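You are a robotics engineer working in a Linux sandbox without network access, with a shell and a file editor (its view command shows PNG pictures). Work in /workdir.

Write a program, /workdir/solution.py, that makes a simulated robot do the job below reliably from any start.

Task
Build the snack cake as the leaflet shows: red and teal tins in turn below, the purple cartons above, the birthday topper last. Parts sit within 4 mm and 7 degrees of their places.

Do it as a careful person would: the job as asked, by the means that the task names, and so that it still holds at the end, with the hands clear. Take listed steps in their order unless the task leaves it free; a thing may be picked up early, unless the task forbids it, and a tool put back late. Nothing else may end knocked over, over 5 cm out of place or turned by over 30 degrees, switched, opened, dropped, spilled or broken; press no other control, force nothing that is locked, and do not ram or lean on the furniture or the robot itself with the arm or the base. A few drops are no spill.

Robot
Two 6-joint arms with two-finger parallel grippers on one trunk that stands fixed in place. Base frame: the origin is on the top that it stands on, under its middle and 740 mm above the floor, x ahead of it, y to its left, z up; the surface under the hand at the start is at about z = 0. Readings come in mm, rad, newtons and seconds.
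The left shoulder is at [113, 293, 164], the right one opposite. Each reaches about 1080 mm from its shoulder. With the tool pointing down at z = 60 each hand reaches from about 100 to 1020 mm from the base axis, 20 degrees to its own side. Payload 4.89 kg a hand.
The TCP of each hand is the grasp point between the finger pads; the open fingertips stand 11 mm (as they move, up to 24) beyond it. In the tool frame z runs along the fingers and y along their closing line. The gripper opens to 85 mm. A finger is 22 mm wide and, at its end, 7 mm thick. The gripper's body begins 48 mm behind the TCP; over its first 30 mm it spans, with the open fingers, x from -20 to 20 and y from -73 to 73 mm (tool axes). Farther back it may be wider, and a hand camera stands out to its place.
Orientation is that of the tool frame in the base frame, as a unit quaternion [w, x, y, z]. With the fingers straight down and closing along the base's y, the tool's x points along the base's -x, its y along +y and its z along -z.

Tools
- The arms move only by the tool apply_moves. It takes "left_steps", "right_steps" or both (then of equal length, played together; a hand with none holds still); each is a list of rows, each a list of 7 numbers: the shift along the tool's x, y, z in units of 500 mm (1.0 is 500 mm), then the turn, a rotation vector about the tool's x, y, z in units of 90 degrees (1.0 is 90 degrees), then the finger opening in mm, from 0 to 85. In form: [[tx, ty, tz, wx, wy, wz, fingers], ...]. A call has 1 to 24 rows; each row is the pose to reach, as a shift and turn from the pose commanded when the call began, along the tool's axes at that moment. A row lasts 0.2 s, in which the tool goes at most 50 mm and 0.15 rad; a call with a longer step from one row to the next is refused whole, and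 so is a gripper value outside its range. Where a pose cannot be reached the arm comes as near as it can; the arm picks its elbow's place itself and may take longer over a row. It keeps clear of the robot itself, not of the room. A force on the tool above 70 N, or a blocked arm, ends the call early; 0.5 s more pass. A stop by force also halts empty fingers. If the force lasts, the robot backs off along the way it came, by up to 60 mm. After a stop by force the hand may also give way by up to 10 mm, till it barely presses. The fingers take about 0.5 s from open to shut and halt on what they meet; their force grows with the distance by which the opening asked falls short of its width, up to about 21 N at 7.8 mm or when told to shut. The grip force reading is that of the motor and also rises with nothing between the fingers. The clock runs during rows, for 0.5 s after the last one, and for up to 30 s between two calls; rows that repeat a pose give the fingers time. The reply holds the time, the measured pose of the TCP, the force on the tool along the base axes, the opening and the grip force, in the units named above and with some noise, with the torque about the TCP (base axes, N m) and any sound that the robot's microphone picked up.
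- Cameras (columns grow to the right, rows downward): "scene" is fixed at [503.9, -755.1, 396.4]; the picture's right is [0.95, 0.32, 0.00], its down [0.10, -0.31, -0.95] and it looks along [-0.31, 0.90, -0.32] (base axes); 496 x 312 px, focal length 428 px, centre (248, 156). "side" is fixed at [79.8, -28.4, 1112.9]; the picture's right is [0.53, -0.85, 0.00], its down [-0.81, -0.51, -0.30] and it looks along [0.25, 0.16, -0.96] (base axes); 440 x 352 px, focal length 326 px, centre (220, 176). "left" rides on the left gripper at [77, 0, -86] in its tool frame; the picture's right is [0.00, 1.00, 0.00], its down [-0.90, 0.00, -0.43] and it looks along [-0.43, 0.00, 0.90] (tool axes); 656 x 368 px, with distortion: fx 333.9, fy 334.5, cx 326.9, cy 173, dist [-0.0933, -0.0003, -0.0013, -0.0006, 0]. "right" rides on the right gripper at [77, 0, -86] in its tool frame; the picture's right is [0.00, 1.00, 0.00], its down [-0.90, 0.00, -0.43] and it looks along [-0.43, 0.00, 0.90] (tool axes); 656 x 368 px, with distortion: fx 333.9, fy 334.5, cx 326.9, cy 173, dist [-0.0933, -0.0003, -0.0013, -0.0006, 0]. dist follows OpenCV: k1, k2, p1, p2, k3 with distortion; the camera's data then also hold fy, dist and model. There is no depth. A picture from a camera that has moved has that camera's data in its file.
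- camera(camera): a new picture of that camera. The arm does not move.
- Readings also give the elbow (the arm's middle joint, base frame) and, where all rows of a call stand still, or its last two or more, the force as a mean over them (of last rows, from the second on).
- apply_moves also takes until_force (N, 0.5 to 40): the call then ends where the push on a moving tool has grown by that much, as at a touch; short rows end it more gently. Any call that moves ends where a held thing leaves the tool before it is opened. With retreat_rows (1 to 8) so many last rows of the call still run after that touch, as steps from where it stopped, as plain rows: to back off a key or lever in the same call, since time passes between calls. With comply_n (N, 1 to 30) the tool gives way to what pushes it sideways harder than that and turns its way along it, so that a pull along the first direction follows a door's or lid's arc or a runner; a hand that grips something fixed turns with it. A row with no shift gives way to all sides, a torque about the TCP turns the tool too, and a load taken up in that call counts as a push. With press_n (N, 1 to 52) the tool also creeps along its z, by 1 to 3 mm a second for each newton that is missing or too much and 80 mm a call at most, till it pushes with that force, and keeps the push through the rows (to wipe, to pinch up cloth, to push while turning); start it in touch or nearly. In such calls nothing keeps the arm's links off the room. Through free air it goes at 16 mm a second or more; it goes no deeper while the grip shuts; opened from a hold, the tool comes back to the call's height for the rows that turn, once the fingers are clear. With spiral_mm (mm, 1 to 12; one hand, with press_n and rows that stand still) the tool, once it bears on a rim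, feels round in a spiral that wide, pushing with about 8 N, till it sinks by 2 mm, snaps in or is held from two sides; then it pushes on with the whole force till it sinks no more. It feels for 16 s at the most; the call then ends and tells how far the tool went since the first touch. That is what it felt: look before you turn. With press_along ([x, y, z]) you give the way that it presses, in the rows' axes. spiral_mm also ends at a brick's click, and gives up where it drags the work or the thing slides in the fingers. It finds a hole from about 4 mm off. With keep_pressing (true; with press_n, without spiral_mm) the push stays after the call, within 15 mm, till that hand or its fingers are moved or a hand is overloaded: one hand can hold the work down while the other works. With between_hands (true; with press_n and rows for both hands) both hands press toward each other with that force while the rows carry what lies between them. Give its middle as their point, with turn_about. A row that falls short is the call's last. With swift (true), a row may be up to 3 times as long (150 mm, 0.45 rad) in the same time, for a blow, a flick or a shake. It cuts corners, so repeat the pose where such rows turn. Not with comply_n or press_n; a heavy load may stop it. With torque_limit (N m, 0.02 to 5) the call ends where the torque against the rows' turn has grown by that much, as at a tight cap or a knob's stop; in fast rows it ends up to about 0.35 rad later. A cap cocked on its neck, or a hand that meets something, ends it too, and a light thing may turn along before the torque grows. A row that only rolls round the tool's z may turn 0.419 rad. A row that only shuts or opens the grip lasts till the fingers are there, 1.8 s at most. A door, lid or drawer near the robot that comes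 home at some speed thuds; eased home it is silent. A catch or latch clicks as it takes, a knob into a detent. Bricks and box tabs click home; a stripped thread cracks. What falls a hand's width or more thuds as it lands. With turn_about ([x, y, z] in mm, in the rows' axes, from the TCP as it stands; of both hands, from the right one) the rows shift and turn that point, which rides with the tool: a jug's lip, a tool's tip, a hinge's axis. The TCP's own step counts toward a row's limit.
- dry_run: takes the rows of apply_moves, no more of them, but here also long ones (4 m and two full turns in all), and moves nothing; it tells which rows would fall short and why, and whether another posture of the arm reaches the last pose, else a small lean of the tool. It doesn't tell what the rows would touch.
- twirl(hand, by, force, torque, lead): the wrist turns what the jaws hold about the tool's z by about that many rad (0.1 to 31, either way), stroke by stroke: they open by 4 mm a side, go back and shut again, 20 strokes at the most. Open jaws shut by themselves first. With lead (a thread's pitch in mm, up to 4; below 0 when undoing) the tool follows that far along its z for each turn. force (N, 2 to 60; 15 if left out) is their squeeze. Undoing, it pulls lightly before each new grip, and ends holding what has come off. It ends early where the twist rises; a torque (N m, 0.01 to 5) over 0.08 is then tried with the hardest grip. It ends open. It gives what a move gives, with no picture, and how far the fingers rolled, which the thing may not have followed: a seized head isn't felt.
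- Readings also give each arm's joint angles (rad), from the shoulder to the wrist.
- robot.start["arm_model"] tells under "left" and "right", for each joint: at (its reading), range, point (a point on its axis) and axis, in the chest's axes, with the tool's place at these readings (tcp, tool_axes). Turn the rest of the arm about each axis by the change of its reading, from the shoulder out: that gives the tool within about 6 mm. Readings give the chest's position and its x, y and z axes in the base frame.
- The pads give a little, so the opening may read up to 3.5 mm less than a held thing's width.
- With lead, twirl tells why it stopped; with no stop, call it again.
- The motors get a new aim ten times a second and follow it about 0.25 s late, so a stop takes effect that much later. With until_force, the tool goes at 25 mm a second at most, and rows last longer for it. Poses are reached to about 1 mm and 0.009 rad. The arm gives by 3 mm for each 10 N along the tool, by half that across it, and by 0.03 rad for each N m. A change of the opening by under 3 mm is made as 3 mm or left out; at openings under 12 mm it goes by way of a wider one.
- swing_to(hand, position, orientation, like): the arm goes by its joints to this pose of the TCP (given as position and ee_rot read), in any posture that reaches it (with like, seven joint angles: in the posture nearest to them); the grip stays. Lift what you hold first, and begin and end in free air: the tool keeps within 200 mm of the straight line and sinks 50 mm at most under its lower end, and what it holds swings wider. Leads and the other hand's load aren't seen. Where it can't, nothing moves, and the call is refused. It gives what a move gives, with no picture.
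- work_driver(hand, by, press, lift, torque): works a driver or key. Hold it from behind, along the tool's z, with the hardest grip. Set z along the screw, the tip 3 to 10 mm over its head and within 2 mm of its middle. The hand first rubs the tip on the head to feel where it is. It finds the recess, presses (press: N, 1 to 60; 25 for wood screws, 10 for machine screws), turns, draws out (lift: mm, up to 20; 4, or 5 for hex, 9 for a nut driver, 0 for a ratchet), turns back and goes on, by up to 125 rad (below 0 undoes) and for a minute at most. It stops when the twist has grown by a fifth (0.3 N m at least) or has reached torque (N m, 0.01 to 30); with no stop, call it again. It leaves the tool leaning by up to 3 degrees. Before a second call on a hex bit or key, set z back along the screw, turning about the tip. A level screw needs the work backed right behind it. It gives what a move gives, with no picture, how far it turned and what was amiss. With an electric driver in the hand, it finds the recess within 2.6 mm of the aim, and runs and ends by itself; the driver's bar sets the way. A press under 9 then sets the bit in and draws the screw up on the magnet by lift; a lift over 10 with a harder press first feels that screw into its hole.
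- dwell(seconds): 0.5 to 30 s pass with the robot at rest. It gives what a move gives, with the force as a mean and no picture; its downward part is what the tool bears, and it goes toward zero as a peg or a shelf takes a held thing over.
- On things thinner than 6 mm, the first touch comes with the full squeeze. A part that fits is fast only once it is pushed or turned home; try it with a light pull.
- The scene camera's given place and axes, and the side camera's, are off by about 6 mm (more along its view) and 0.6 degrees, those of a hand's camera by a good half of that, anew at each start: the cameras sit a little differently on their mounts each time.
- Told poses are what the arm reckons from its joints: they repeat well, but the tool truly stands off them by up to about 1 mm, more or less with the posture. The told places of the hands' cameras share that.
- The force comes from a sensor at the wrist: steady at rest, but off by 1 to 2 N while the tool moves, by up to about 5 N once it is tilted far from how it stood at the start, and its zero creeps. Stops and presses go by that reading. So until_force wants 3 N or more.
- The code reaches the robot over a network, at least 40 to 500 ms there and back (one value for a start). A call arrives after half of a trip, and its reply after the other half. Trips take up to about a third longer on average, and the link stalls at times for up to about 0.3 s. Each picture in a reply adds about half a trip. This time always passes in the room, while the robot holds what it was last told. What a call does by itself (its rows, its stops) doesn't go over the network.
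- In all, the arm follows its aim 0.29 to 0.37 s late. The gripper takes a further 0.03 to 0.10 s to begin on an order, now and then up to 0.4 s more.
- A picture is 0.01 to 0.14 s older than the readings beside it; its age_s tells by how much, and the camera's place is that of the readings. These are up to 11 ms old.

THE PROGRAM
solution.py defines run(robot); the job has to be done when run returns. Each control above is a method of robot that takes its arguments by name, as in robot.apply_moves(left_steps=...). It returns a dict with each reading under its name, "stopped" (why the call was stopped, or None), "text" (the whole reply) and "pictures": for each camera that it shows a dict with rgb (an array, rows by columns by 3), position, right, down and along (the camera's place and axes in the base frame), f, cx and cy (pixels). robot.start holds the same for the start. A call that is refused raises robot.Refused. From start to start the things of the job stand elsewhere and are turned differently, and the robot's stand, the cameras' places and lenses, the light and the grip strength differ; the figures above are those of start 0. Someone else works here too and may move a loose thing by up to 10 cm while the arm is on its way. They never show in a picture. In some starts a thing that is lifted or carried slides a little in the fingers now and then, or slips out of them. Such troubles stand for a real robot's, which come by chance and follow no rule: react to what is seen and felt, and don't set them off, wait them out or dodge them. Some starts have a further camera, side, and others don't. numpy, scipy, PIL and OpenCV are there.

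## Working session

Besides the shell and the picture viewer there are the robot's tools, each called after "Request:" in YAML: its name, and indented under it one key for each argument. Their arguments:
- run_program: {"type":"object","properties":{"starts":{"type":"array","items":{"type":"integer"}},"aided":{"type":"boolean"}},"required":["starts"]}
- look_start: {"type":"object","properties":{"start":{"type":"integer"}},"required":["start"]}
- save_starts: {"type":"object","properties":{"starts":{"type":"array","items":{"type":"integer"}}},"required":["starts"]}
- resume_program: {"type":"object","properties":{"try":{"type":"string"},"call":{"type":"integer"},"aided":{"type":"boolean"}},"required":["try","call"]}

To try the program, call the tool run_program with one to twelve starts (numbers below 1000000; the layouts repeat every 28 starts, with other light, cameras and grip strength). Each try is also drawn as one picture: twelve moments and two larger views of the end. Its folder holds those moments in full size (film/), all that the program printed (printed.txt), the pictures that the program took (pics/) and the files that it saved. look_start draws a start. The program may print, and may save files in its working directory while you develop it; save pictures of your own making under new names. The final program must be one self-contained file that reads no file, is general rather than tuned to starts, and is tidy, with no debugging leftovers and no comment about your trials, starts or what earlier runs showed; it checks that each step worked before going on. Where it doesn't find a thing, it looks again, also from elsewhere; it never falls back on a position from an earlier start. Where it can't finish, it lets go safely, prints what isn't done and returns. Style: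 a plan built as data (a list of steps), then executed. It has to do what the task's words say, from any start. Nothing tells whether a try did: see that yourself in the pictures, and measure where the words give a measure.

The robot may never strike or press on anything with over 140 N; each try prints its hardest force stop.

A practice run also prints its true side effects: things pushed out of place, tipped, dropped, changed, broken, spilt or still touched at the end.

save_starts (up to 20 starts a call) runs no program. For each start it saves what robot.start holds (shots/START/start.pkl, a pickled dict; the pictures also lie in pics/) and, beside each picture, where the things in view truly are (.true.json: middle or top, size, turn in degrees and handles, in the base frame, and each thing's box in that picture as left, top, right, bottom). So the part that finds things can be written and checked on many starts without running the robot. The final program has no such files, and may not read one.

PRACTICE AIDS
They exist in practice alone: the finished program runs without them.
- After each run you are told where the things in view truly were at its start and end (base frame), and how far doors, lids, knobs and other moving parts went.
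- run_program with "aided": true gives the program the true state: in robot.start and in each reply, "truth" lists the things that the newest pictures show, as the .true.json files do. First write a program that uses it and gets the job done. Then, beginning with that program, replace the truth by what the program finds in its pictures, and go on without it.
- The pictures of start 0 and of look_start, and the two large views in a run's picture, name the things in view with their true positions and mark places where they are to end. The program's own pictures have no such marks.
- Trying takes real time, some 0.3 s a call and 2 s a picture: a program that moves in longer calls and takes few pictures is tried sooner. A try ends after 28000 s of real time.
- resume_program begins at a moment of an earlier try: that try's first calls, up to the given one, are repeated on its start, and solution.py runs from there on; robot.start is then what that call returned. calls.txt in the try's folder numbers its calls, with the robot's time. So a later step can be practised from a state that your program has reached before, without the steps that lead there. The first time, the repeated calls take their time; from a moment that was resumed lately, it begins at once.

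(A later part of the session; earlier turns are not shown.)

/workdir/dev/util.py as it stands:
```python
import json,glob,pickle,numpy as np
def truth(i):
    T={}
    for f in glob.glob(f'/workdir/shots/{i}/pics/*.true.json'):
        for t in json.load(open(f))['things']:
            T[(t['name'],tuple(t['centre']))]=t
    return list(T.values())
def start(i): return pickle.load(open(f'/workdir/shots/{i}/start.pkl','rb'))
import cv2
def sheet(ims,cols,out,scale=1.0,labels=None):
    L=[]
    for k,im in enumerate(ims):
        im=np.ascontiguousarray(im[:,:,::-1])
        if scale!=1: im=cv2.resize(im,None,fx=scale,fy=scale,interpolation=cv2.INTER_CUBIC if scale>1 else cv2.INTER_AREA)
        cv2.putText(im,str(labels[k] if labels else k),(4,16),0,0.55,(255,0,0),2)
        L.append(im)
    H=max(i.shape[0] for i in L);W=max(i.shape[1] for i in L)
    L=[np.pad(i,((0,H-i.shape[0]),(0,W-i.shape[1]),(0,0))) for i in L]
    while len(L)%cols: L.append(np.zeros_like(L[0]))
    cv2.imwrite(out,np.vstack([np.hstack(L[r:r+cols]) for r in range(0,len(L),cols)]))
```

```bash
cd /workdir; cat src/30_body.py; cat dev/geo0.py
```

```text
# ---------------------------------------------------------------- the robot's body

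UPPER_ARM, FOREARM, WRIST_OFFSET, WRIST_LINK, HAND_LENGTH = 425.0, 392.0, 134.0, 100.0, 242.0
TOOL_DOWN = np.diag([-1.0, 1.0, -1.0])
CAMERA = pose((77, 0, -86), np.array([[0, -0.903, -0.43], [1, 0, 0], [0, -0.43, 0.903]]))
WIDE_OPEN, PAD_LENGTH = 85.0, 37.5
LINK_RADII = np.array([60, 52, 57, 42, 42, 42, 42])
LINK_BEADS = (7, 12, 4, 14, 5, 5, 6)
MAST = [drum(106, 0, 80), box(190, 60, 70, 110, at=pose((-22, 0, 0))),
        drum(46, 0, 700, at=pose((0, 0, 90), spin("y", -15)))]


def fingertip(gap):
    """How far the fingertips stand beyond the TCP at this opening."""
    return min(24.0, math.sqrt(57.15 ** 2 - (gap / 2 - 4.9) ** 2) - 32.0)


def hand_beads(gap):
    """Spheres (x, y, z, radius; tool frame) that cover the hand."""
    tip, inner = fingertip(gap), gap / 2
    knuckle, elbow = np.array([inner + 26, tip - 47]), np.array([57 + gap / 10, -62 - gap / 3.5])
    finger = [(x, inner + y, tip - z, 0) for x in (-11, -4, 4, 11)
              for y, z in ((0, 0), (7, 0), (13, 7), (0, 12), (13, 20), (0, 25), (14, 33))]
    for x in (-7, 7):
        finger += [(x, inner + 8, tip - 43, 7), (x, inner + 17, tip - 45, 7)]
        finger += [(x, *(knuckle + (elbow - knuckle) * k / 4), 8) for k in range(5)]
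        finger += [(1.7 * x, (inner + 21) / 2, (tip - 125) / 2, 8)]
    body = [(0, y, z, 21) for y in (-22, 0, 22) for z in (-68, -88)]
    body += [(0, 0, -122, 42), (80, 0, -98, 22), (55, 0, -112, 12), (-43, 0, -94, 18),
             (-43, 0, -110, 18)]
    return np.array(finger + [(x, -y, z, r) for x, y, z, r in finger] + body, float)


def finger_solids(gap):
    """The fingers as they stand in the hand camera's way (tool frame)."""
    tip, solids = fingertip(gap), []
    for side in (-1, 1):
        solids += [box(24, 14, tip - 40, tip + 1, at=pose((0, side * (gap / 2 + 6.5), 0))),
                   box(40, 44, tip - 80, tip - 37, at=pose((0, side * (gap / 2 + 15), 0)))]
    return solids


def rod_distance(points, a, b):
    """Distance of points (n, m, 3) from the segments a-b (n, 3)."""
    p, d = points - a[:, None], (b - a)[:, None]
    t = np.clip((p * d).sum(2) / (d * d).sum(2), 0, 1)
    return norm(p - t[..., None] * d, axis=2)


class Linkage:
    """Kinematics of one arm; the left one is the mirror image of the right one."""

    def __init__(self, model, chest):
        self.shoulder = np.array(model["point"][0]) + chest
        self.mirror = np.array([1.0, model["axis"][0][2], 1.0])
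        self.limits = np.delete(np.array(model["range"]), 2, 0) + (0.04, -0.04)
        at = pose((*self.shoulder[:2], 0))
        self.foot = [drum(152, 0, 30, at=at), drum(132, 0, 235, at=at)]

    def joints(self, poses):
        """Joint angles (n, 6) for tool poses; rows of nan where there are none."""
        T = np.asarray(poses).reshape(-1, 4, 4)
        R = T[:, :3, :3] * self.mirror * self.mirror[:, None]
        wrist = (T[:, :3, 3] - self.shoulder) * self.mirror - HAND_LENGTH * R[:, :, 2]
        with np.errstate(invalid="ignore"):
            radial = np.sqrt(wrist[:, 0] ** 2 + wrist[:, 1] ** 2 - WRIST_OFFSET ** 2)
            pan = np.arctan2(wrist[:, 1], wrist[:, 0]) - np.arctan2(WRIST_OFFSET, radial)
            c, s, R = np.cos(pan)[:, None], np.sin(pan)[:, None], R @ TOOL_DOWN
            x, y, z = c * R[:, 0] + s * R[:, 1], c * R[:, 1] - s * R[:, 0], R[:, 2]
            pitch, roll = np.arctan2(x[:, 2], z[:, 2]), np.arcsin(-y[:, 2])
            out = radial - WRIST_LINK * np.cos(pitch)
            up = wrist[:, 2] + WRIST_LINK * np.sin(pitch)
            bend = np.arccos((out ** 2 + up ** 2 - UPPER_ARM ** 2 - FOREARM ** 2)
                             / (2 * UPPER_ARM * FOREARM))
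            lift = np.arctan2(out, up) - np.arctan2(FOREARM * np.sin(bend),
                                                    UPPER_ARM + FOREARM * np.cos(bend))
        q = np.c_[pan, lift, bend, lift + bend - pitch, np.pi / 2 - roll,
                  -np.arctan2(y[:, 0], y[:, 1])]
        fine = ((q > self.limits[:, 0]) & (q < self.limits[:, 1])).all(1)
        q[~(fine & (bend > 0.3) & (abs(roll) < 1.15) & (radial > 50))] = np.nan
        return q

    def layout(self, q):
        """Tool poses (n, 4, 4) and the ends of the links (n, 7, 2, 3) for joint angles."""
        pan, lift, bend, wrist1, wrist2, wrist3 = np.atleast_2d(q).T[:, :, None]
        pitch = lift + bend - wrist1
        out = np.c_[np.cos(pan), np.sin(pan), 0 * pan]
        side = np.cross(UP, out)
        R = Rotation.from_euler("z", pan) * Rotation.from_euler(
            "YXZ", np.c_[pitch, np.pi / 2 - wrist2, -wrist3])
        R = R.as_matrix() @ TOOL_DOWN
        elbow = UPPER_ARM * (np.sin(lift) * out + np.cos(lift) * UP)
        wrist = elbow + FOREARM * (np.sin(lift + bend) * out + np.cos(lift + bend) * UP)
        ahead, knee = np.cos(pitch) * out - np.sin(pitch) * UP, wrist + WRIST_OFFSET * side
        hub, along = knee + WRIST_LINK * ahead, R[:, :, 2]
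        links = [(38 * side, 158 * side), (138 * side, elbow + 138 * side),
                 (elbow + 27 * side, elbow + 147 * side), (elbow + 7 * side, wrist + 7 * side),
                 (wrist - 13 * side, wrist + 127 * side), (knee - 10 * ahead, knee + 110 * ahead),
                 (hub - 30 * along, hub + 100 * along)]
        T = np.tile(np.eye(4), (len(R), 1, 1))
        T[:, :3, :3] = R * self.mirror * self.mirror[:, None]
        T[:, :3, 3] = (hub + HAND_LENGTH * along) * self.mirror + self.shoulder
        return T, np.array(links).transpose(2, 0, 1, 3) * self.mirror + self.shoulder


def link_beads(links):
    """Centres (n, m, 3), radii and link numbers of spheres that cover the links."""
    link = np.repeat(np.arange(len(LINK_BEADS)), LINK_BEADS)
    t = np.concatenate([np.linspace(0, 1, n) for n in LINK_BEADS])[:, None]
    return links[:, link, 0] * (1 - t) + links[:, link, 1] * t, LINK_RADII[link], link
# first geometry fit (development only)
from util import *
from scipy.spatial.transform import Rotation as Rot
from scipy.optimize import least_squares
from scipy.ndimage import map_coordinates, gaussian_filter1d
def rz(a): return Rot.from_euler('z',a,degrees=True).as_matrix()
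class S:
    def __init__(s,rnd,hx,hy,z0,z1,paint,at=(0,0),turn=None,bore=None):
        s.round=rnd; s.half=np.array([hx,hy,(z1-z0)/2]); s.c=np.array([at[0],at[1],(z0+z1)/2]); s.R=np.eye(3) if turn is None else turn
        s.bore=None if bore is None else np.array([bore[0],bore[1],(z1-z0)/2]); s.paint=paint if isinstance(paint,tuple) else (paint,paint)
def span(o,d,rnd,h):
    with np.errstate(all='ignore'):
        if rnd:
            a=d[:,0]**2+d[:,1]**2+1e-12;b=o[0]*d[:,0]+o[1]*d[:,1];q=b*b-a*(o[0]**2+o[1]**2-h[0]**2)
            r=np.sqrt(np.maximum(q,0));return np.where(q>0,(-b-r)/a,np.inf),np.where(q>0,(-b+r)/a,-np.inf)
        t0=(-h[:2]-o[:2])/d[:,:2];t1=(h[:2]-o[:2])/d[:,:2]
        return np.minimum(t0,t1).max(1),np.maximum(t0,t1).min(1)
MAT={'table':(1.04,1,.9),'white':(1,1,1),'gold':(1.25,1,.45),'pink':(1.5,1,1.15),'red':(1.9,.5,.5),'teal':(.4,1.1,1.15),'purple':(1.1,.7,1.7),'wood':(1.2,1,.78),'yellow':(1.25,1,.2),'dark':(1,1,1),'cream':(1.02,1,.93)}
NAMES=list(MAT);CH=np.array([[1,-1,0],[.5,.5,-1]]);MC=np.array([CH@np.array(MAT[n]) for n in NAMES])
def cast(eye,D,solids,R,t):
    best=np.full(len(D),np.inf);mat=np.zeros(len(D),int)
    for s in solids:
        M=R@s.R;o=M.T@(eye-t-R@s.c);d=D@M
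        a,b=span(o,d,s.round,s.half)
        z0=(-s.half[2]-o[2])/d[:,2];z1=(s.half[2]-o[2])/d[:,2];lo=np.minimum(z0,z1);hi=np.minimum(b,np.maximum(z0,z1))
        top=lo>a;h=np.maximum(a,lo)
        if s.bore is not None:
            p,q=span(o,d,s.round,s.bore);ins=(h>p)&(h<q);h=np.where(ins,q,h);top&=~ins
        ok=(h<hi)&(h<best)&(h>0);best[ok]=h[ok];mat[ok]=np.where(top[ok],NAMES.index(s.paint[0]),NAMES.index(s.paint[1]))
    return best,mat
def units(solids,R,t,eye,sp):
    out=[]
    for k,s in enumerate(solids):
        for inner,h in ((0,s.half),(1,s.bore)):
            if h is None: continue
            if s.round:
                n=max(8,int(2*np.pi*h[0]/sp));a=np.arange(n)*2*np.pi/n
                for z in(-1,1): out+=[(k,inner,np.cos(x),np.sin(x),z,-np.sin(x),np.cos(x),0) for x in a]
                o=(R@s.R).T@(eye-t-R@s.c);r=np.hypot(*o[:2])
                if not inner and r>h[0]*1.05:
                    n=max(1,int(2*h[2]/sp))
                    for sg in(-1,1):
                        x=np.arctan2(o[1],o[0])+sg*np.arccos(h[0]/r);out+=[(k,0,np.cos(x),np.sin(x),z,0,0,1) for z in (np.arange(n)+.5)*2/n-1]
            else:
                for ax in range(3):
                    n=max(1,int(2*h[ax]/sp));m=max(0,1-1.5/h[ax])
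                    for u in(-1,1):
                        for v in(-1,1):
                            for w in ((np.arange(n)+.5)*2/n-1)*m:
                                p=np.roll([w,u,v],ax);out.append((k,inner,*p,*np.eye(3)[ax]))
    return np.array(out)
def place(solids,U):
    k=U[:,0].astype(int);H=np.array([[s.half,s.half if s.bore is None else s.bore] for s in solids])[k,U[:,1].astype(int)]
    M=np.array([s.R for s in solids])[k];C=np.array([s.c for s in solids])[k]
    return C+np.einsum('nij,nj->ni',M,U[:,2:5]*H),np.einsum('nij,nj->ni',M,U[:,5:8])
class V:
    def __init__(s,pic,gain=None):
        s.p=pic;s.R0=Rot.from_matrix(np.array([pic['right'],pic['down'],pic['along']]).T).as_matrix();s.e0=np.array(pic['position'],float)
        im=pic['rgb'].astype(np.float32)*gain;s.ch=im@CH.T.astype(np.float32)
    def cam(s,m): return s.R0@Rot.from_rotvec(m[3:]).as_matrix(),s.e0+s.R0@m[:3]
    def proj(s,X,m):
        R,e=s.cam(m);c=(X-e)@R;x=c[:,0]/c[:,2];y=c[:,1]/c[:,2];r=x*x+y*y;k1,k2,p1,p2,_=s.p['dist'];f=1+k1*r+k2*r*r
        return np.c_[s.p['f']*(x*f+2*p1*x*y+p2*(r+2*x*x))+s.p['cx']-.5,s.p['fy']*(y*f+p1*(r+2*y*y)+2*p2*x*y)+s.p['cy']-.5]
def match(v,m,solids,R,t,rng,sp=2.):
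    _,eye=v.cam(m);U=units(solids,R,t,eye,sp);P,T=place(solids,U);X=P@R.T+t;T=T@R.T
    D=X-eye;L=np.linalg.norm(D,axis=1);D/=L[:,None];N=np.cross(D,T);sn=np.linalg.norm(N,axis=1);N/=sn[:,None]+1e-9
    dep,_=cast(eye,D,solids,R,t);ms=[cast(eye,D+N*k/334,solids,R,t)[1] for k in(-2.5,-.7,.7,2.5)]
    dc=MC[ms[2]]-MC[ms[1]];nd=np.linalg.norm(dc,axis=1)
    uv=v.proj(X,m);tt=v.proj(X+T*.1,m)-uv;tt/=np.linalg.norm(tt,axis=1)[:,None]+1e-12;n=np.c_[-tt[:,1],tt[:,0]];n*=np.sign(((v.proj(X+N*.1,m)-uv)*n).sum(1))[:,None]
    ok=(dep>L-1)&(np.linalg.norm(MC[ms[0]]-MC[ms[1]],axis=1)<.13)&(np.linalg.norm(MC[ms[3]]-MC[ms[2]],axis=1)<.13)&(nd>.1)&(sn>.2)&(uv[:,0]>8)&(uv[:,0]<648)&(uv[:,1]>8)&(uv[:,1]<360)&~((uv[:,1]>215)&(abs(uv[:,0]-330)>100))
    U,uv,n,tt,dc=U[ok],uv[ok],n[ok],tt[ok],dc[ok]/nd[ok,None]
    off=np.arange(-rng-3,rng+3.01,.5);Q=uv[:,None,None]+n[:,None,None]*off[None,:,None,None]+tt[:,None,None]*np.array([-1,0,1])[None,None,:,None]
    pr=sum(map_coordinates(v.ch[:,:,c],[Q[...,1],Q[...,0]],order=1,mode='nearest').mean(2)*dc[:,c:c+1] for c in(0,1))
    g=gaussian_filter1d(pr,1.6,axis=1,order=1)[:,6:-6]*2;off=off[6:-6]
    i=np.clip((g*np.exp(-(off/rng)**2*.5)).argmax(1),1,len(off)-2);r=np.arange(len(i));a,b,c=g[r,i-1],g[r,i],g[r,i+1]
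    ok=(b>=a)&(b>=c)&(b>2.5);d=off[i]+.25*(a-c)/np.minimum(a-2*b+c,-1e-6)
    return U[ok],(uv+n*d[:,None])[ok],n[ok],b[ok]
def gain_of(pics):
    m=np.median(np.vstack([p['rgb'][:200:4,::4].reshape(-1,3)/(p['rgb'][:200:4,::4,1].reshape(-1,1)+1.) for p in pics]),0);return (np.array(MAT['table'])/m).astype(np.float32)
def overlay(v,m,solids,R,t,crop=None):
    _,eye=v.cam(m);U=units(solids,R,t,eye,.7);P,T=place(solids,U);X=P@R.T+t;D=X-eye;L=np.linalg.norm(D,axis=1);dep,_=cast(eye,D/L[:,None],solids,R,t)
    uv=v.proj(X[dep>L-1],m);im=cv2.resize(v.p['rgb'],None,fx=3,fy=3,interpolation=cv2.INTER_CUBIC);q=((uv+.5)*3).astype(int);q=q[(q[:,0]>=0)&(q[:,0]<1968)&(q[:,1]>=0)&(q[:,1]<1104)];im[q[:,1],q[:,0]]=(0,0,255)
    a=np.maximum(q.min(0)-12,0);b=q.max(0)+12;return im[a[1]:b[1],a[0]:b[0]]
G=dict(bR=100.,bz=12.,rr=70.,ro=25.,ri=22.5,rz=24.,so=19.,si=16.,sz=38.,
 mR=72.,mz=6.,mr=50.,mo1=21.5,mo2=13.5,mi1=19.,mi2=11.,msz=16.,mp=13.,mpz=70.,mg=8.,mgz=80.,
 tR=46.,tz=6.,tb=13.,tbz=20.,tt=9.5,ttz=44.,
 lr=21.,l0=80.,l1=89.,br=20.,c0=72.,b0=5.,cx=18.,cy=10.,cz=62.,pw=15.,pz=90.,pg=8.,pgz=101.,dr=32.,dt=2.5,dz=77.)
def model(n,g):
    if n=='board': return [S(1,g['bR'],g['bR'],0,g['bz'],('gold','pink')),S(0,g['so'],g['so'],g['bz'],g['sz'],'white',bore=(g['si'],g['si']))]+[S(1,g['ro'],g['ro'],g['bz'],g['rz'],'white',at=rz(a)[:2,0]*g['rr'],bore=(g['ri'],g['ri'])) for a in range(0,360,60)]
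    if n=='mid': return [S(1,g['mR'],g['mR'],0,g['mz'],('gold','pink')),S(0,g['mp'],g['mp'],g['mz'],g['mpz'],'white'),S(0,g['mg'],g['mg'],g['mpz'],g['mgz'],'wood')]+[S(0,g['mo2'],g['mo1'],g['mz'],g['msz'],'white',at=rz(a)[:2,0]*g['mr'],turn=rz(a),bore=(g['mi2'],g['mi1'])) for a in range(0,360,90)]
    if n=='top': return [S(1,g['tR'],g['tR'],0,g['tz'],('gold','pink')),S(0,g['tb'],g['tb'],g['tz'],g['tbz'],'white'),S(1,g['tt'],g['tt'],g['tbz'],g['ttz'],'pink')]
    if n in('red','teal'): return [S(1,g['br'],g['br'],0,g['b0'],'white'),S(1,g['br'],g['br'],g['b0'],g['c0'],n),S(1,g['br'],g['br'],g['c0'],g['l0'],'cream'),S(1,g['lr'],g['lr'],g['l0'],g['l1'],n)]
    if n=='carton': return [S(0,g['cx'],g['cy'],0,g['cz'],'purple')]
    if n=='pillar': return [S(0,g['pw'],g['pw'],0,g['pz'],'white'),S(0,g['pg'],g['pg'],g['pz'],g['pgz'],'wood')]
    if n=='topper': return [S(1,g['dr'],g['dr'],g['dz']-g['dt'],g['dz']+g['dt'],'yellow',turn=Rot.from_euler('x',90,degrees=True).as_matrix())]
if __name__=='__main__':
    L=pickle.load(open('../runs/004_start1/log.pkl','rb'))
    gain={h:gain_of([l['pic'] for l in L if l['cam']==h]) for h in('left','right')};print(gain)
    views=[V(l['pic'],gain[l['cam']]) for l in L]
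    objs=[('board',372,93,-147,[0,1,2,3,4,5,16,23,24,26,27]),('mid',396,-189,-3,[6,7,8,9,10,11,12,15,16]),('top',407,-347,96,[6,10,11,12,13,14]),('carton',250,-160,-75,[8,15,16]),('red',290,319,0,[26,27,31]),('teal',384,305,0,[20,21,22,31]),('teal',327,418,0,[20,27,31]),('pillar',491,276,25,[20,23,24,25,31]),('topper',428,422,-113,[20,21,22,23,24,27])]
    keys=list(G);x0=np.r_[np.zeros(12),np.array([[o[1],o[2],0,o[3]] for o in objs],float).ravel(),[G[k] for k in keys]]
    sig=np.r_[np.tile([3,3,3,.006,.006,.006],2),np.tile([.5,.5,.2,1.],len(objs)),np.full(len(keys),3.)]
    def un(x): return {'left':x[:6],'right':x[6:12]},x[12:12+4*len(objs)].reshape(-1,4),dict(zip(keys,x[12+4*len(objs):]))
    x=x0.copy()
    for rng in(9,6,4,3,2,2):
        M,P,g=un(x);obs=[(k,i,match(views[i],M[L[i]['cam']],model(o[0],g),rz(P[k,3]),P[k,:3],rng,3.)) for k,o in enumerate(objs) for i in o[4]]
        def res(x,raw=False):
            M,P,g=un(x[:len(x0)]);mods=[model(o[0],g) for o in objs];r=[]
            for k,i,(U,m,n,b) in obs:
                r.append(((views[i].proj(place(mods[k],U)[0]@rz(P[k,3]).T+P[k,:3],M[L[i]['cam']])-m)*n).sum(1) if len(U) else np.zeros(0))
            if raw: return r
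            r=np.concatenate(r);c=rng/4;return np.r_[np.sign(r)*c*np.sqrt(np.log1p((r/c)**2)),(x-x0)/sig]
        x=least_squares(res,x,x_scale=sig,max_nfev=6).x
        r=res(x,True);print(rng,np.median(abs(np.concatenate(r))))
    M,P,g=un(x);print({k:np.round(v,4) for k,v in M.items()});print(np.round(P,2));print({k:round(float(v),2) for k,v in g.items()})
    print([(objs[k][0],i,len(q),round(float(np.median(abs(q))),2)) for (k,i,_),q in zip(obs,r) if len(q)])
    pickle.dump((M,P,g),open('geo0.pkl','wb'))
    sheet([overlay(views[i],M[L[i]['cam']],model(objs[k][0],g),rz(P[k,3]),P[k,:3]) for k,i in((0,5),(1,10),(2,14),(4,27),(7,24),(8,21))],3,'a.png',0.8)
```

```bash
cd /workdir; cat dev/util.py dev/explib.py; cat solution.py; cat dev/lay.py; cat dev/t_self.py
```

```text
import json,glob,pickle,numpy as np
def truth(i):
    T={}
    for f in glob.glob(f'/workdir/shots/{i}/pics/*.true.json'):
        for t in json.load(open(f))['things']:
            T[(t['name'],tuple(t['centre']))]=t
    return list(T.values())
def start(i): return pickle.load(open(f'/workdir/shots/{i}/start.pkl','rb'))
import cv2
def sheet(ims,cols,out,scale=1.0,labels=None):
    L=[]
    for k,im in enumerate(ims):
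        im=np.ascontiguousarray(im[:,:,::-1])
        if scale!=1: im=cv2.resize(im,None,fx=scale,fy=scale,interpolation=cv2.INTER_CUBIC if scale>1 else cv2.INTER_AREA)
        cv2.putText(im,str(labels[k] if labels else k),(4,16),0,0.55,(255,0,0),2)
        L.append(im)
    H=max(i.shape[0] for i in L);W=max(i.shape[1] for i in L)
    L=[np.pad(i,((0,H-i.shape[0]),(0,W-i.shape[1]),(0,0))) for i in L]
    while len(L)%cols: L.append(np.zeros_like(L[0]))
    cv2.imwrite(out,np.vstack([np.hstack(L[r:r+cols]) for r in range(0,len(L),cols)]))
import numpy as np, pickle, time
from scipy.spatial.transform import Rotation as Rot
def down(yaw,tilt=0):
    """camera side (tool x) points to azimuth yaw+180; tilt>0 leans fingers toward tool -x"""
    return Rot.from_euler('z',yaw,degrees=True).as_matrix()@np.diag([-1.,1,-1])@Rot.from_euler('y',-tilt,degrees=True).as_matrix()
class X:
    def __init__(s,robot):
        s.r=robot; s.last=robot.start; s.log=[]; s.grip={'left':85,'right':85}
    def pose(s,h):
        q=s.last[h+'_ee_rot']
        return np.array(s.last[h+'_position'],float),Rot.from_quat([q[1],q[2],q[3],q[0]]).as_matrix()
    def go(s,h,p,R=None,g=None,step=45,**kw):
        if g is not None: s.grip[h]=g
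        for it in range(6):
            p0,R0=s.pose(h)
            if R is None: R=R0
            d=R0.T@(np.array(p,float)-p0); w=Rot.from_matrix(R0.T@R).as_rotvec()
            n=int(max(np.ceil(np.linalg.norm(d)/step),np.ceil(np.linalg.norm(w)/0.14),1))
            rows=[[*(d*k/n/500),*(w*k/n/(np.pi/2)),s.grip[h]] for k in range(1,min(n,24)+1)]
            s.last=s.r.apply_moves(**{h+'_steps':[[float(x) for x in r] for r in rows]},**kw)
            if n<=24: break
        p1,R1=s.pose(h)
        print('go',h,np.round(p,1),'err',np.round(p1-p,2),np.round(Rot.from_matrix(R1@R.T).as_rotvec(),4),s.last['stopped'],list(s.last['pictures']),s.last['clock'])
        return s.last
    def snap(s,c,name):
        r=s.r.camera(camera=c); s.last={**s.last,**r}
        s.log.append(dict(name=name,cam=c,pic=dict(r['pictures'][c]),read={k:v for k,v in s.last.items() if k not in('pictures','text')}))
        return r
    def look(s,h,target,dist,yaw,tilt,name):
        R=down(yaw,tilt); a=R@np.array([-0.43,0,0.903])
        p=np.array(target)-a*dist-R@np.array([77,0,-86.])
        s.go(h,p,R); s.snap(h,name)
    def save(s): pickle.dump(s.log,open('log.pkl','wb'))
import numpy as np, pickle, time
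from scipy.spatial.transform import Rotation as Rot
def down(yaw,tilt=0):
    """camera side (tool x) points to azimuth yaw+180; tilt>0 leans fingers toward tool -x"""
    return Rot.from_euler('z',yaw,degrees=True).as_matrix()@np.diag([-1.,1,-1])@Rot.from_euler('y',-tilt,degrees=True).as_matrix()
class X:
    def __init__(s,robot):
        s.r=robot; s.last=robot.start; s.log=[]; s.grip={'left':85,'right':85}
    def pose(s,h):
        q=s.last[h+'_ee_rot']
        return np.array(s.last[h+'_position'],float),Rot.from_quat([q[1],q[2],q[3],q[0]]).as_matrix()
    def go(s,h,p,R=None,g=None,step=45,**kw):
        if g is not None: s.grip[h]=g
        for it in range(6):
            p0,R0=s.pose(h)
            if R is None: R=R0
            d=R0.T@(np.array(p,float)-p0); w=Rot.from_matrix(R0.T@R).as_rotvec()
            n=int(max(np.ceil(np.linalg.norm(d)/step),np.ceil(np.linalg.norm(w)/0.14),1))
            rows=[[*(d*k/n/500),*(w*k/n/(np.pi/2)),s.grip[h]] for k in range(1,min(n,24)+1)]
            s.last=s.r.apply_moves(**{h+'_steps':[[float(x) for x in r] for r in rows]},**kw)
            if n<=24: break
        p1,R1=s.pose(h)
        print('go',h,np.round(p,1),'err',np.round(p1-p,2),np.round(Rot.from_matrix(R1@R.T).as_rotvec(),4),s.last['stopped'],list(s.last['pictures']),s.last['clock'])
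        return s.last
    def snap(s,c,name):
        r=s.r.camera(camera=c); s.last={**s.last,**r}
        s.log.append(dict(name=name,cam=c,pic=dict(r['pictures'][c]),read={k:v for k,v in s.last.items() if k not in('pictures','text')}))
        return r
    def look(s,h,target,dist,yaw,tilt,name):
        R=down(yaw,tilt); a=R@np.array([-0.43,0,0.903])
        p=np.array(target)-a*dist-R@np.array([77,0,-86.])
        s.go(h,p,R); s.snap(h,name)
    def save(s): pickle.dump(s.log,open('log.pkl','wb'))
def run(robot):
    x=X(robot)
    def mv(d,w=(0,0,0),n=1,**kw):
        row=[*(np.array(d)/500),*(np.array(w)/np.pi*2),85]
        x.last=robot.apply_moves(right_steps=[[float(v) for v in row]]*n,**kw)
    x.go('right',[380,0,200],down(0)); x.last=robot.dwell(seconds=1)
    p0,R0=x.pose('right');q0=np.array(x.last['right_joint angles'])
    c=np.zeros(3);cw=np.zeros(3)
    def step(d,w=(0,0,0),n=3,**kw):
        mv(d,w,n,**kw);c[:]+=d;cw[:]+=w;p,R=x.pose('right')
        print(np.round(c,2),np.round(cw*1000).astype(int),'|',np.round(R0.T@(p-p0)-c,1),np.round((Rot.from_matrix(R0.T@R).as_rotvec()-cw)*1000).astype(int),np.round((np.delete(x.last['right_joint angles']-q0,2))*1000).astype(int),x.last['clock'])
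    for k in range(14): step([.3,0,0])
    for k in range(10): step([-.3,0,0])
    for k in range(12): step([0,0,1.5])
    for k in range(8): step([0,0,0],[0,.003,0])
    print('away and back')
    for k in range(5): step([0,0,-4]);step([0,0,4])
    print('slow')
    for k in range(5): step([0,0,3],n=2,until_force=4)
from util import *
import cv2
ims=[]
for i in range(40):
    im=np.full((330,380,3),255,np.uint8)
    def P(x,y): return (int(230-y*0.22),int(230-x*0.22))
    for g in range(-400,1100,200):
        cv2.line(im,P(g,-1500),P(g,1500),(230,230,230)); cv2.line(im,P(-1500,g),P(1500,g),(230,230,230))
    cv2.circle(im,P(0,0),3,(0,0,0),-1)
    cv2.circle(im,P(60,420),16,(100,100,100),1);cv2.circle(im,P(60,-420),16,(100,100,100),1)
    for t in truth(i):
        n=t['name'];col={'red':(0,0,255),'tea':(160,160,0),'plu':(160,0,120),'rou':(0,180,220),'mid':(0,140,220),'top':(0,90,220),'bir':(0,200,0),'squ':(0,0,0),'lea':(150,150,150)}.get(n[:3],(255,0,0))
        x,y,_=t['centre'];a=np.radians(t.get('yaw',0));s=t.get('size',[10,10,10])
        if n[:3] in('red','tea','rou','mid','top'): cv2.circle(im,P(x,y),int(s[0]*0.11),col,2)
        else:
            pts=[P(x+u*s[0]/2*np.cos(a)-v*s[1]/2*np.sin(a),y+u*s[0]/2*np.sin(a)+v*s[1]/2*np.cos(a)) for u,v in((1,1),(1,-1),(-1,-1),(-1,1))]
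            cv2.polylines(im,[np.array(pts)],True,col,2)
    cv2.putText(im,str(i),(5,20),0,0.7,(0,0,0),2);cv2.rectangle(im,(0,0),(379,329),(0,0,0))
    ims.append(im)
for k in range(2):
    cv2.imwrite(f'lay{k}.png',np.vstack([np.hstack(ims[k*20+r*5:k*20+r*5+5]) for r in range(4)]))
import glob,pickle,re
for f in sorted(glob.glob('/workdir/src/[0-3]*.py')): exec(open(f).read())
from util import start
s=start(1);A=Linkage(s['arm_model']['left'],np.array(s['chest position']))
D=pickle.load(open('../runs/005_start1/dry.pkl','rb'))
hb=hand_beads(50);rows=[]
for T,q0,t in D:
    q=A.joints(T)
    if np.isnan(q).any(): continue
    assert abs(q[0]-q0).max()<.01
    T2,L=A.layout(q);assert abs(T2[0]-T).max()<1e-6
    P,r,k=link_beads(L);P=np.concatenate([P,carried(T,hb[:,:3])[None]],1);r=np.r_[r,hb[:,3]];k=np.r_[k,np.full(len(hb),7)]
    c={}
    for j,first in((0,4),(1,4),(3,7)):
        m=k>=first;d=rod_distance(P[:,m],L[:,j,0],L[:,j,1])[0]-r[m]-LINK_RADII[j];c[f'L{j}-{k[m][d.argmin()]}']=d.min()
    m=k>=3
    c['foot']=min((x.distance(P[0,m])-r[m]).min() for x in A.foot);c['mast']=min((x.distance(P[0])-r).min() for x in MAST)
    w=min(c,key=c.get)
    if t.startswith('every'): rows.append((c[w],w,'ok'))
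    elif "short: row 3 (row 3: the arm would meet the robot's body" in t: rows.append((c[w],w,'BAD '+re.search(r'short by ([\d.]+ mm and [\d.]+)',t).group(1)))
rows.sort()
print('; '.join(f'{a:.0f} {b} {c}' for a,b,c in rows if (-25<a<30) or (a>30 and c!='ok') or (a<0 and c=='ok')))
```

```bash
cd /workdir/dev; python -c "
from util import *
L=pickle.load(open('../runs/004_start1/log.pkl','rb'))
sheet([L[i]['pic']['rgb'] for i in (0,3,5,8,10,14,16,18,21,24,27,31)],3,'a.png',0.9,[str(i)+L[i]['name'] for i in (0,3,5,8,10,14,16,18,21,24,27,31)])
print(L[0]['pic'].keys()); print({k:v for k,v in L[0]['pic'].items() if k!='rgb'}); print(L[0]['read'].keys())
"; cat ../runs/004_start1/printed.txt | head -5
```

```text
dict_keys(['position', 'right', 'down', 'along', 'f', 'cx', 'cy', 'fy', 'dist', 'model', 'age_s', 'rgb'])
{'position': array([ 323.3, -100.1,  386.8]), 'right': array([8.0e-04, 1.0e+00, 2.3e-03]), 'down': array([ 0.9013, -0.0017,  0.433 ]), 'along': array([ 0.433 ,  0.0016, -0.9013]), 'f': 333.9, 'cx': 326.9, 'cy': 173.0, 'fy': 334.5, 'dist': array([-0.0933, -0.0003, -0.0013, -0.0006,  0.    ]), 'model': 'radial', 'age_s': 0.042}
dict_keys(['stopped', 'clock', 'left_position', 'left_ee_rot', 'left_force', 'left_moment', 'left_finger_gap', 'left_grasp_force', 'left_joint angles', 'left_elbow', 'right_position', 'right_ee_rot', 'right_force', 'right_moment', 'right_finger_gap', 'right_grasp_force', 'right_joint angles', 'right_elbow', "right joints allow a turn about the tool's z of", 'chest position', 'chest axes', 'truth', 'taken'])
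go right [ 400 -100  300] err [ 0.  -0.2 -0.2] [ 0.004 -0.002  0.   ] None [] 1.3
clock: 1.3
left_position: [437.2, 471.5, 288.5]
left_ee_rot: [0.0, 0.0, 1.0, 0.0]
left_force: [0.0, -0.1, 0.4]
```

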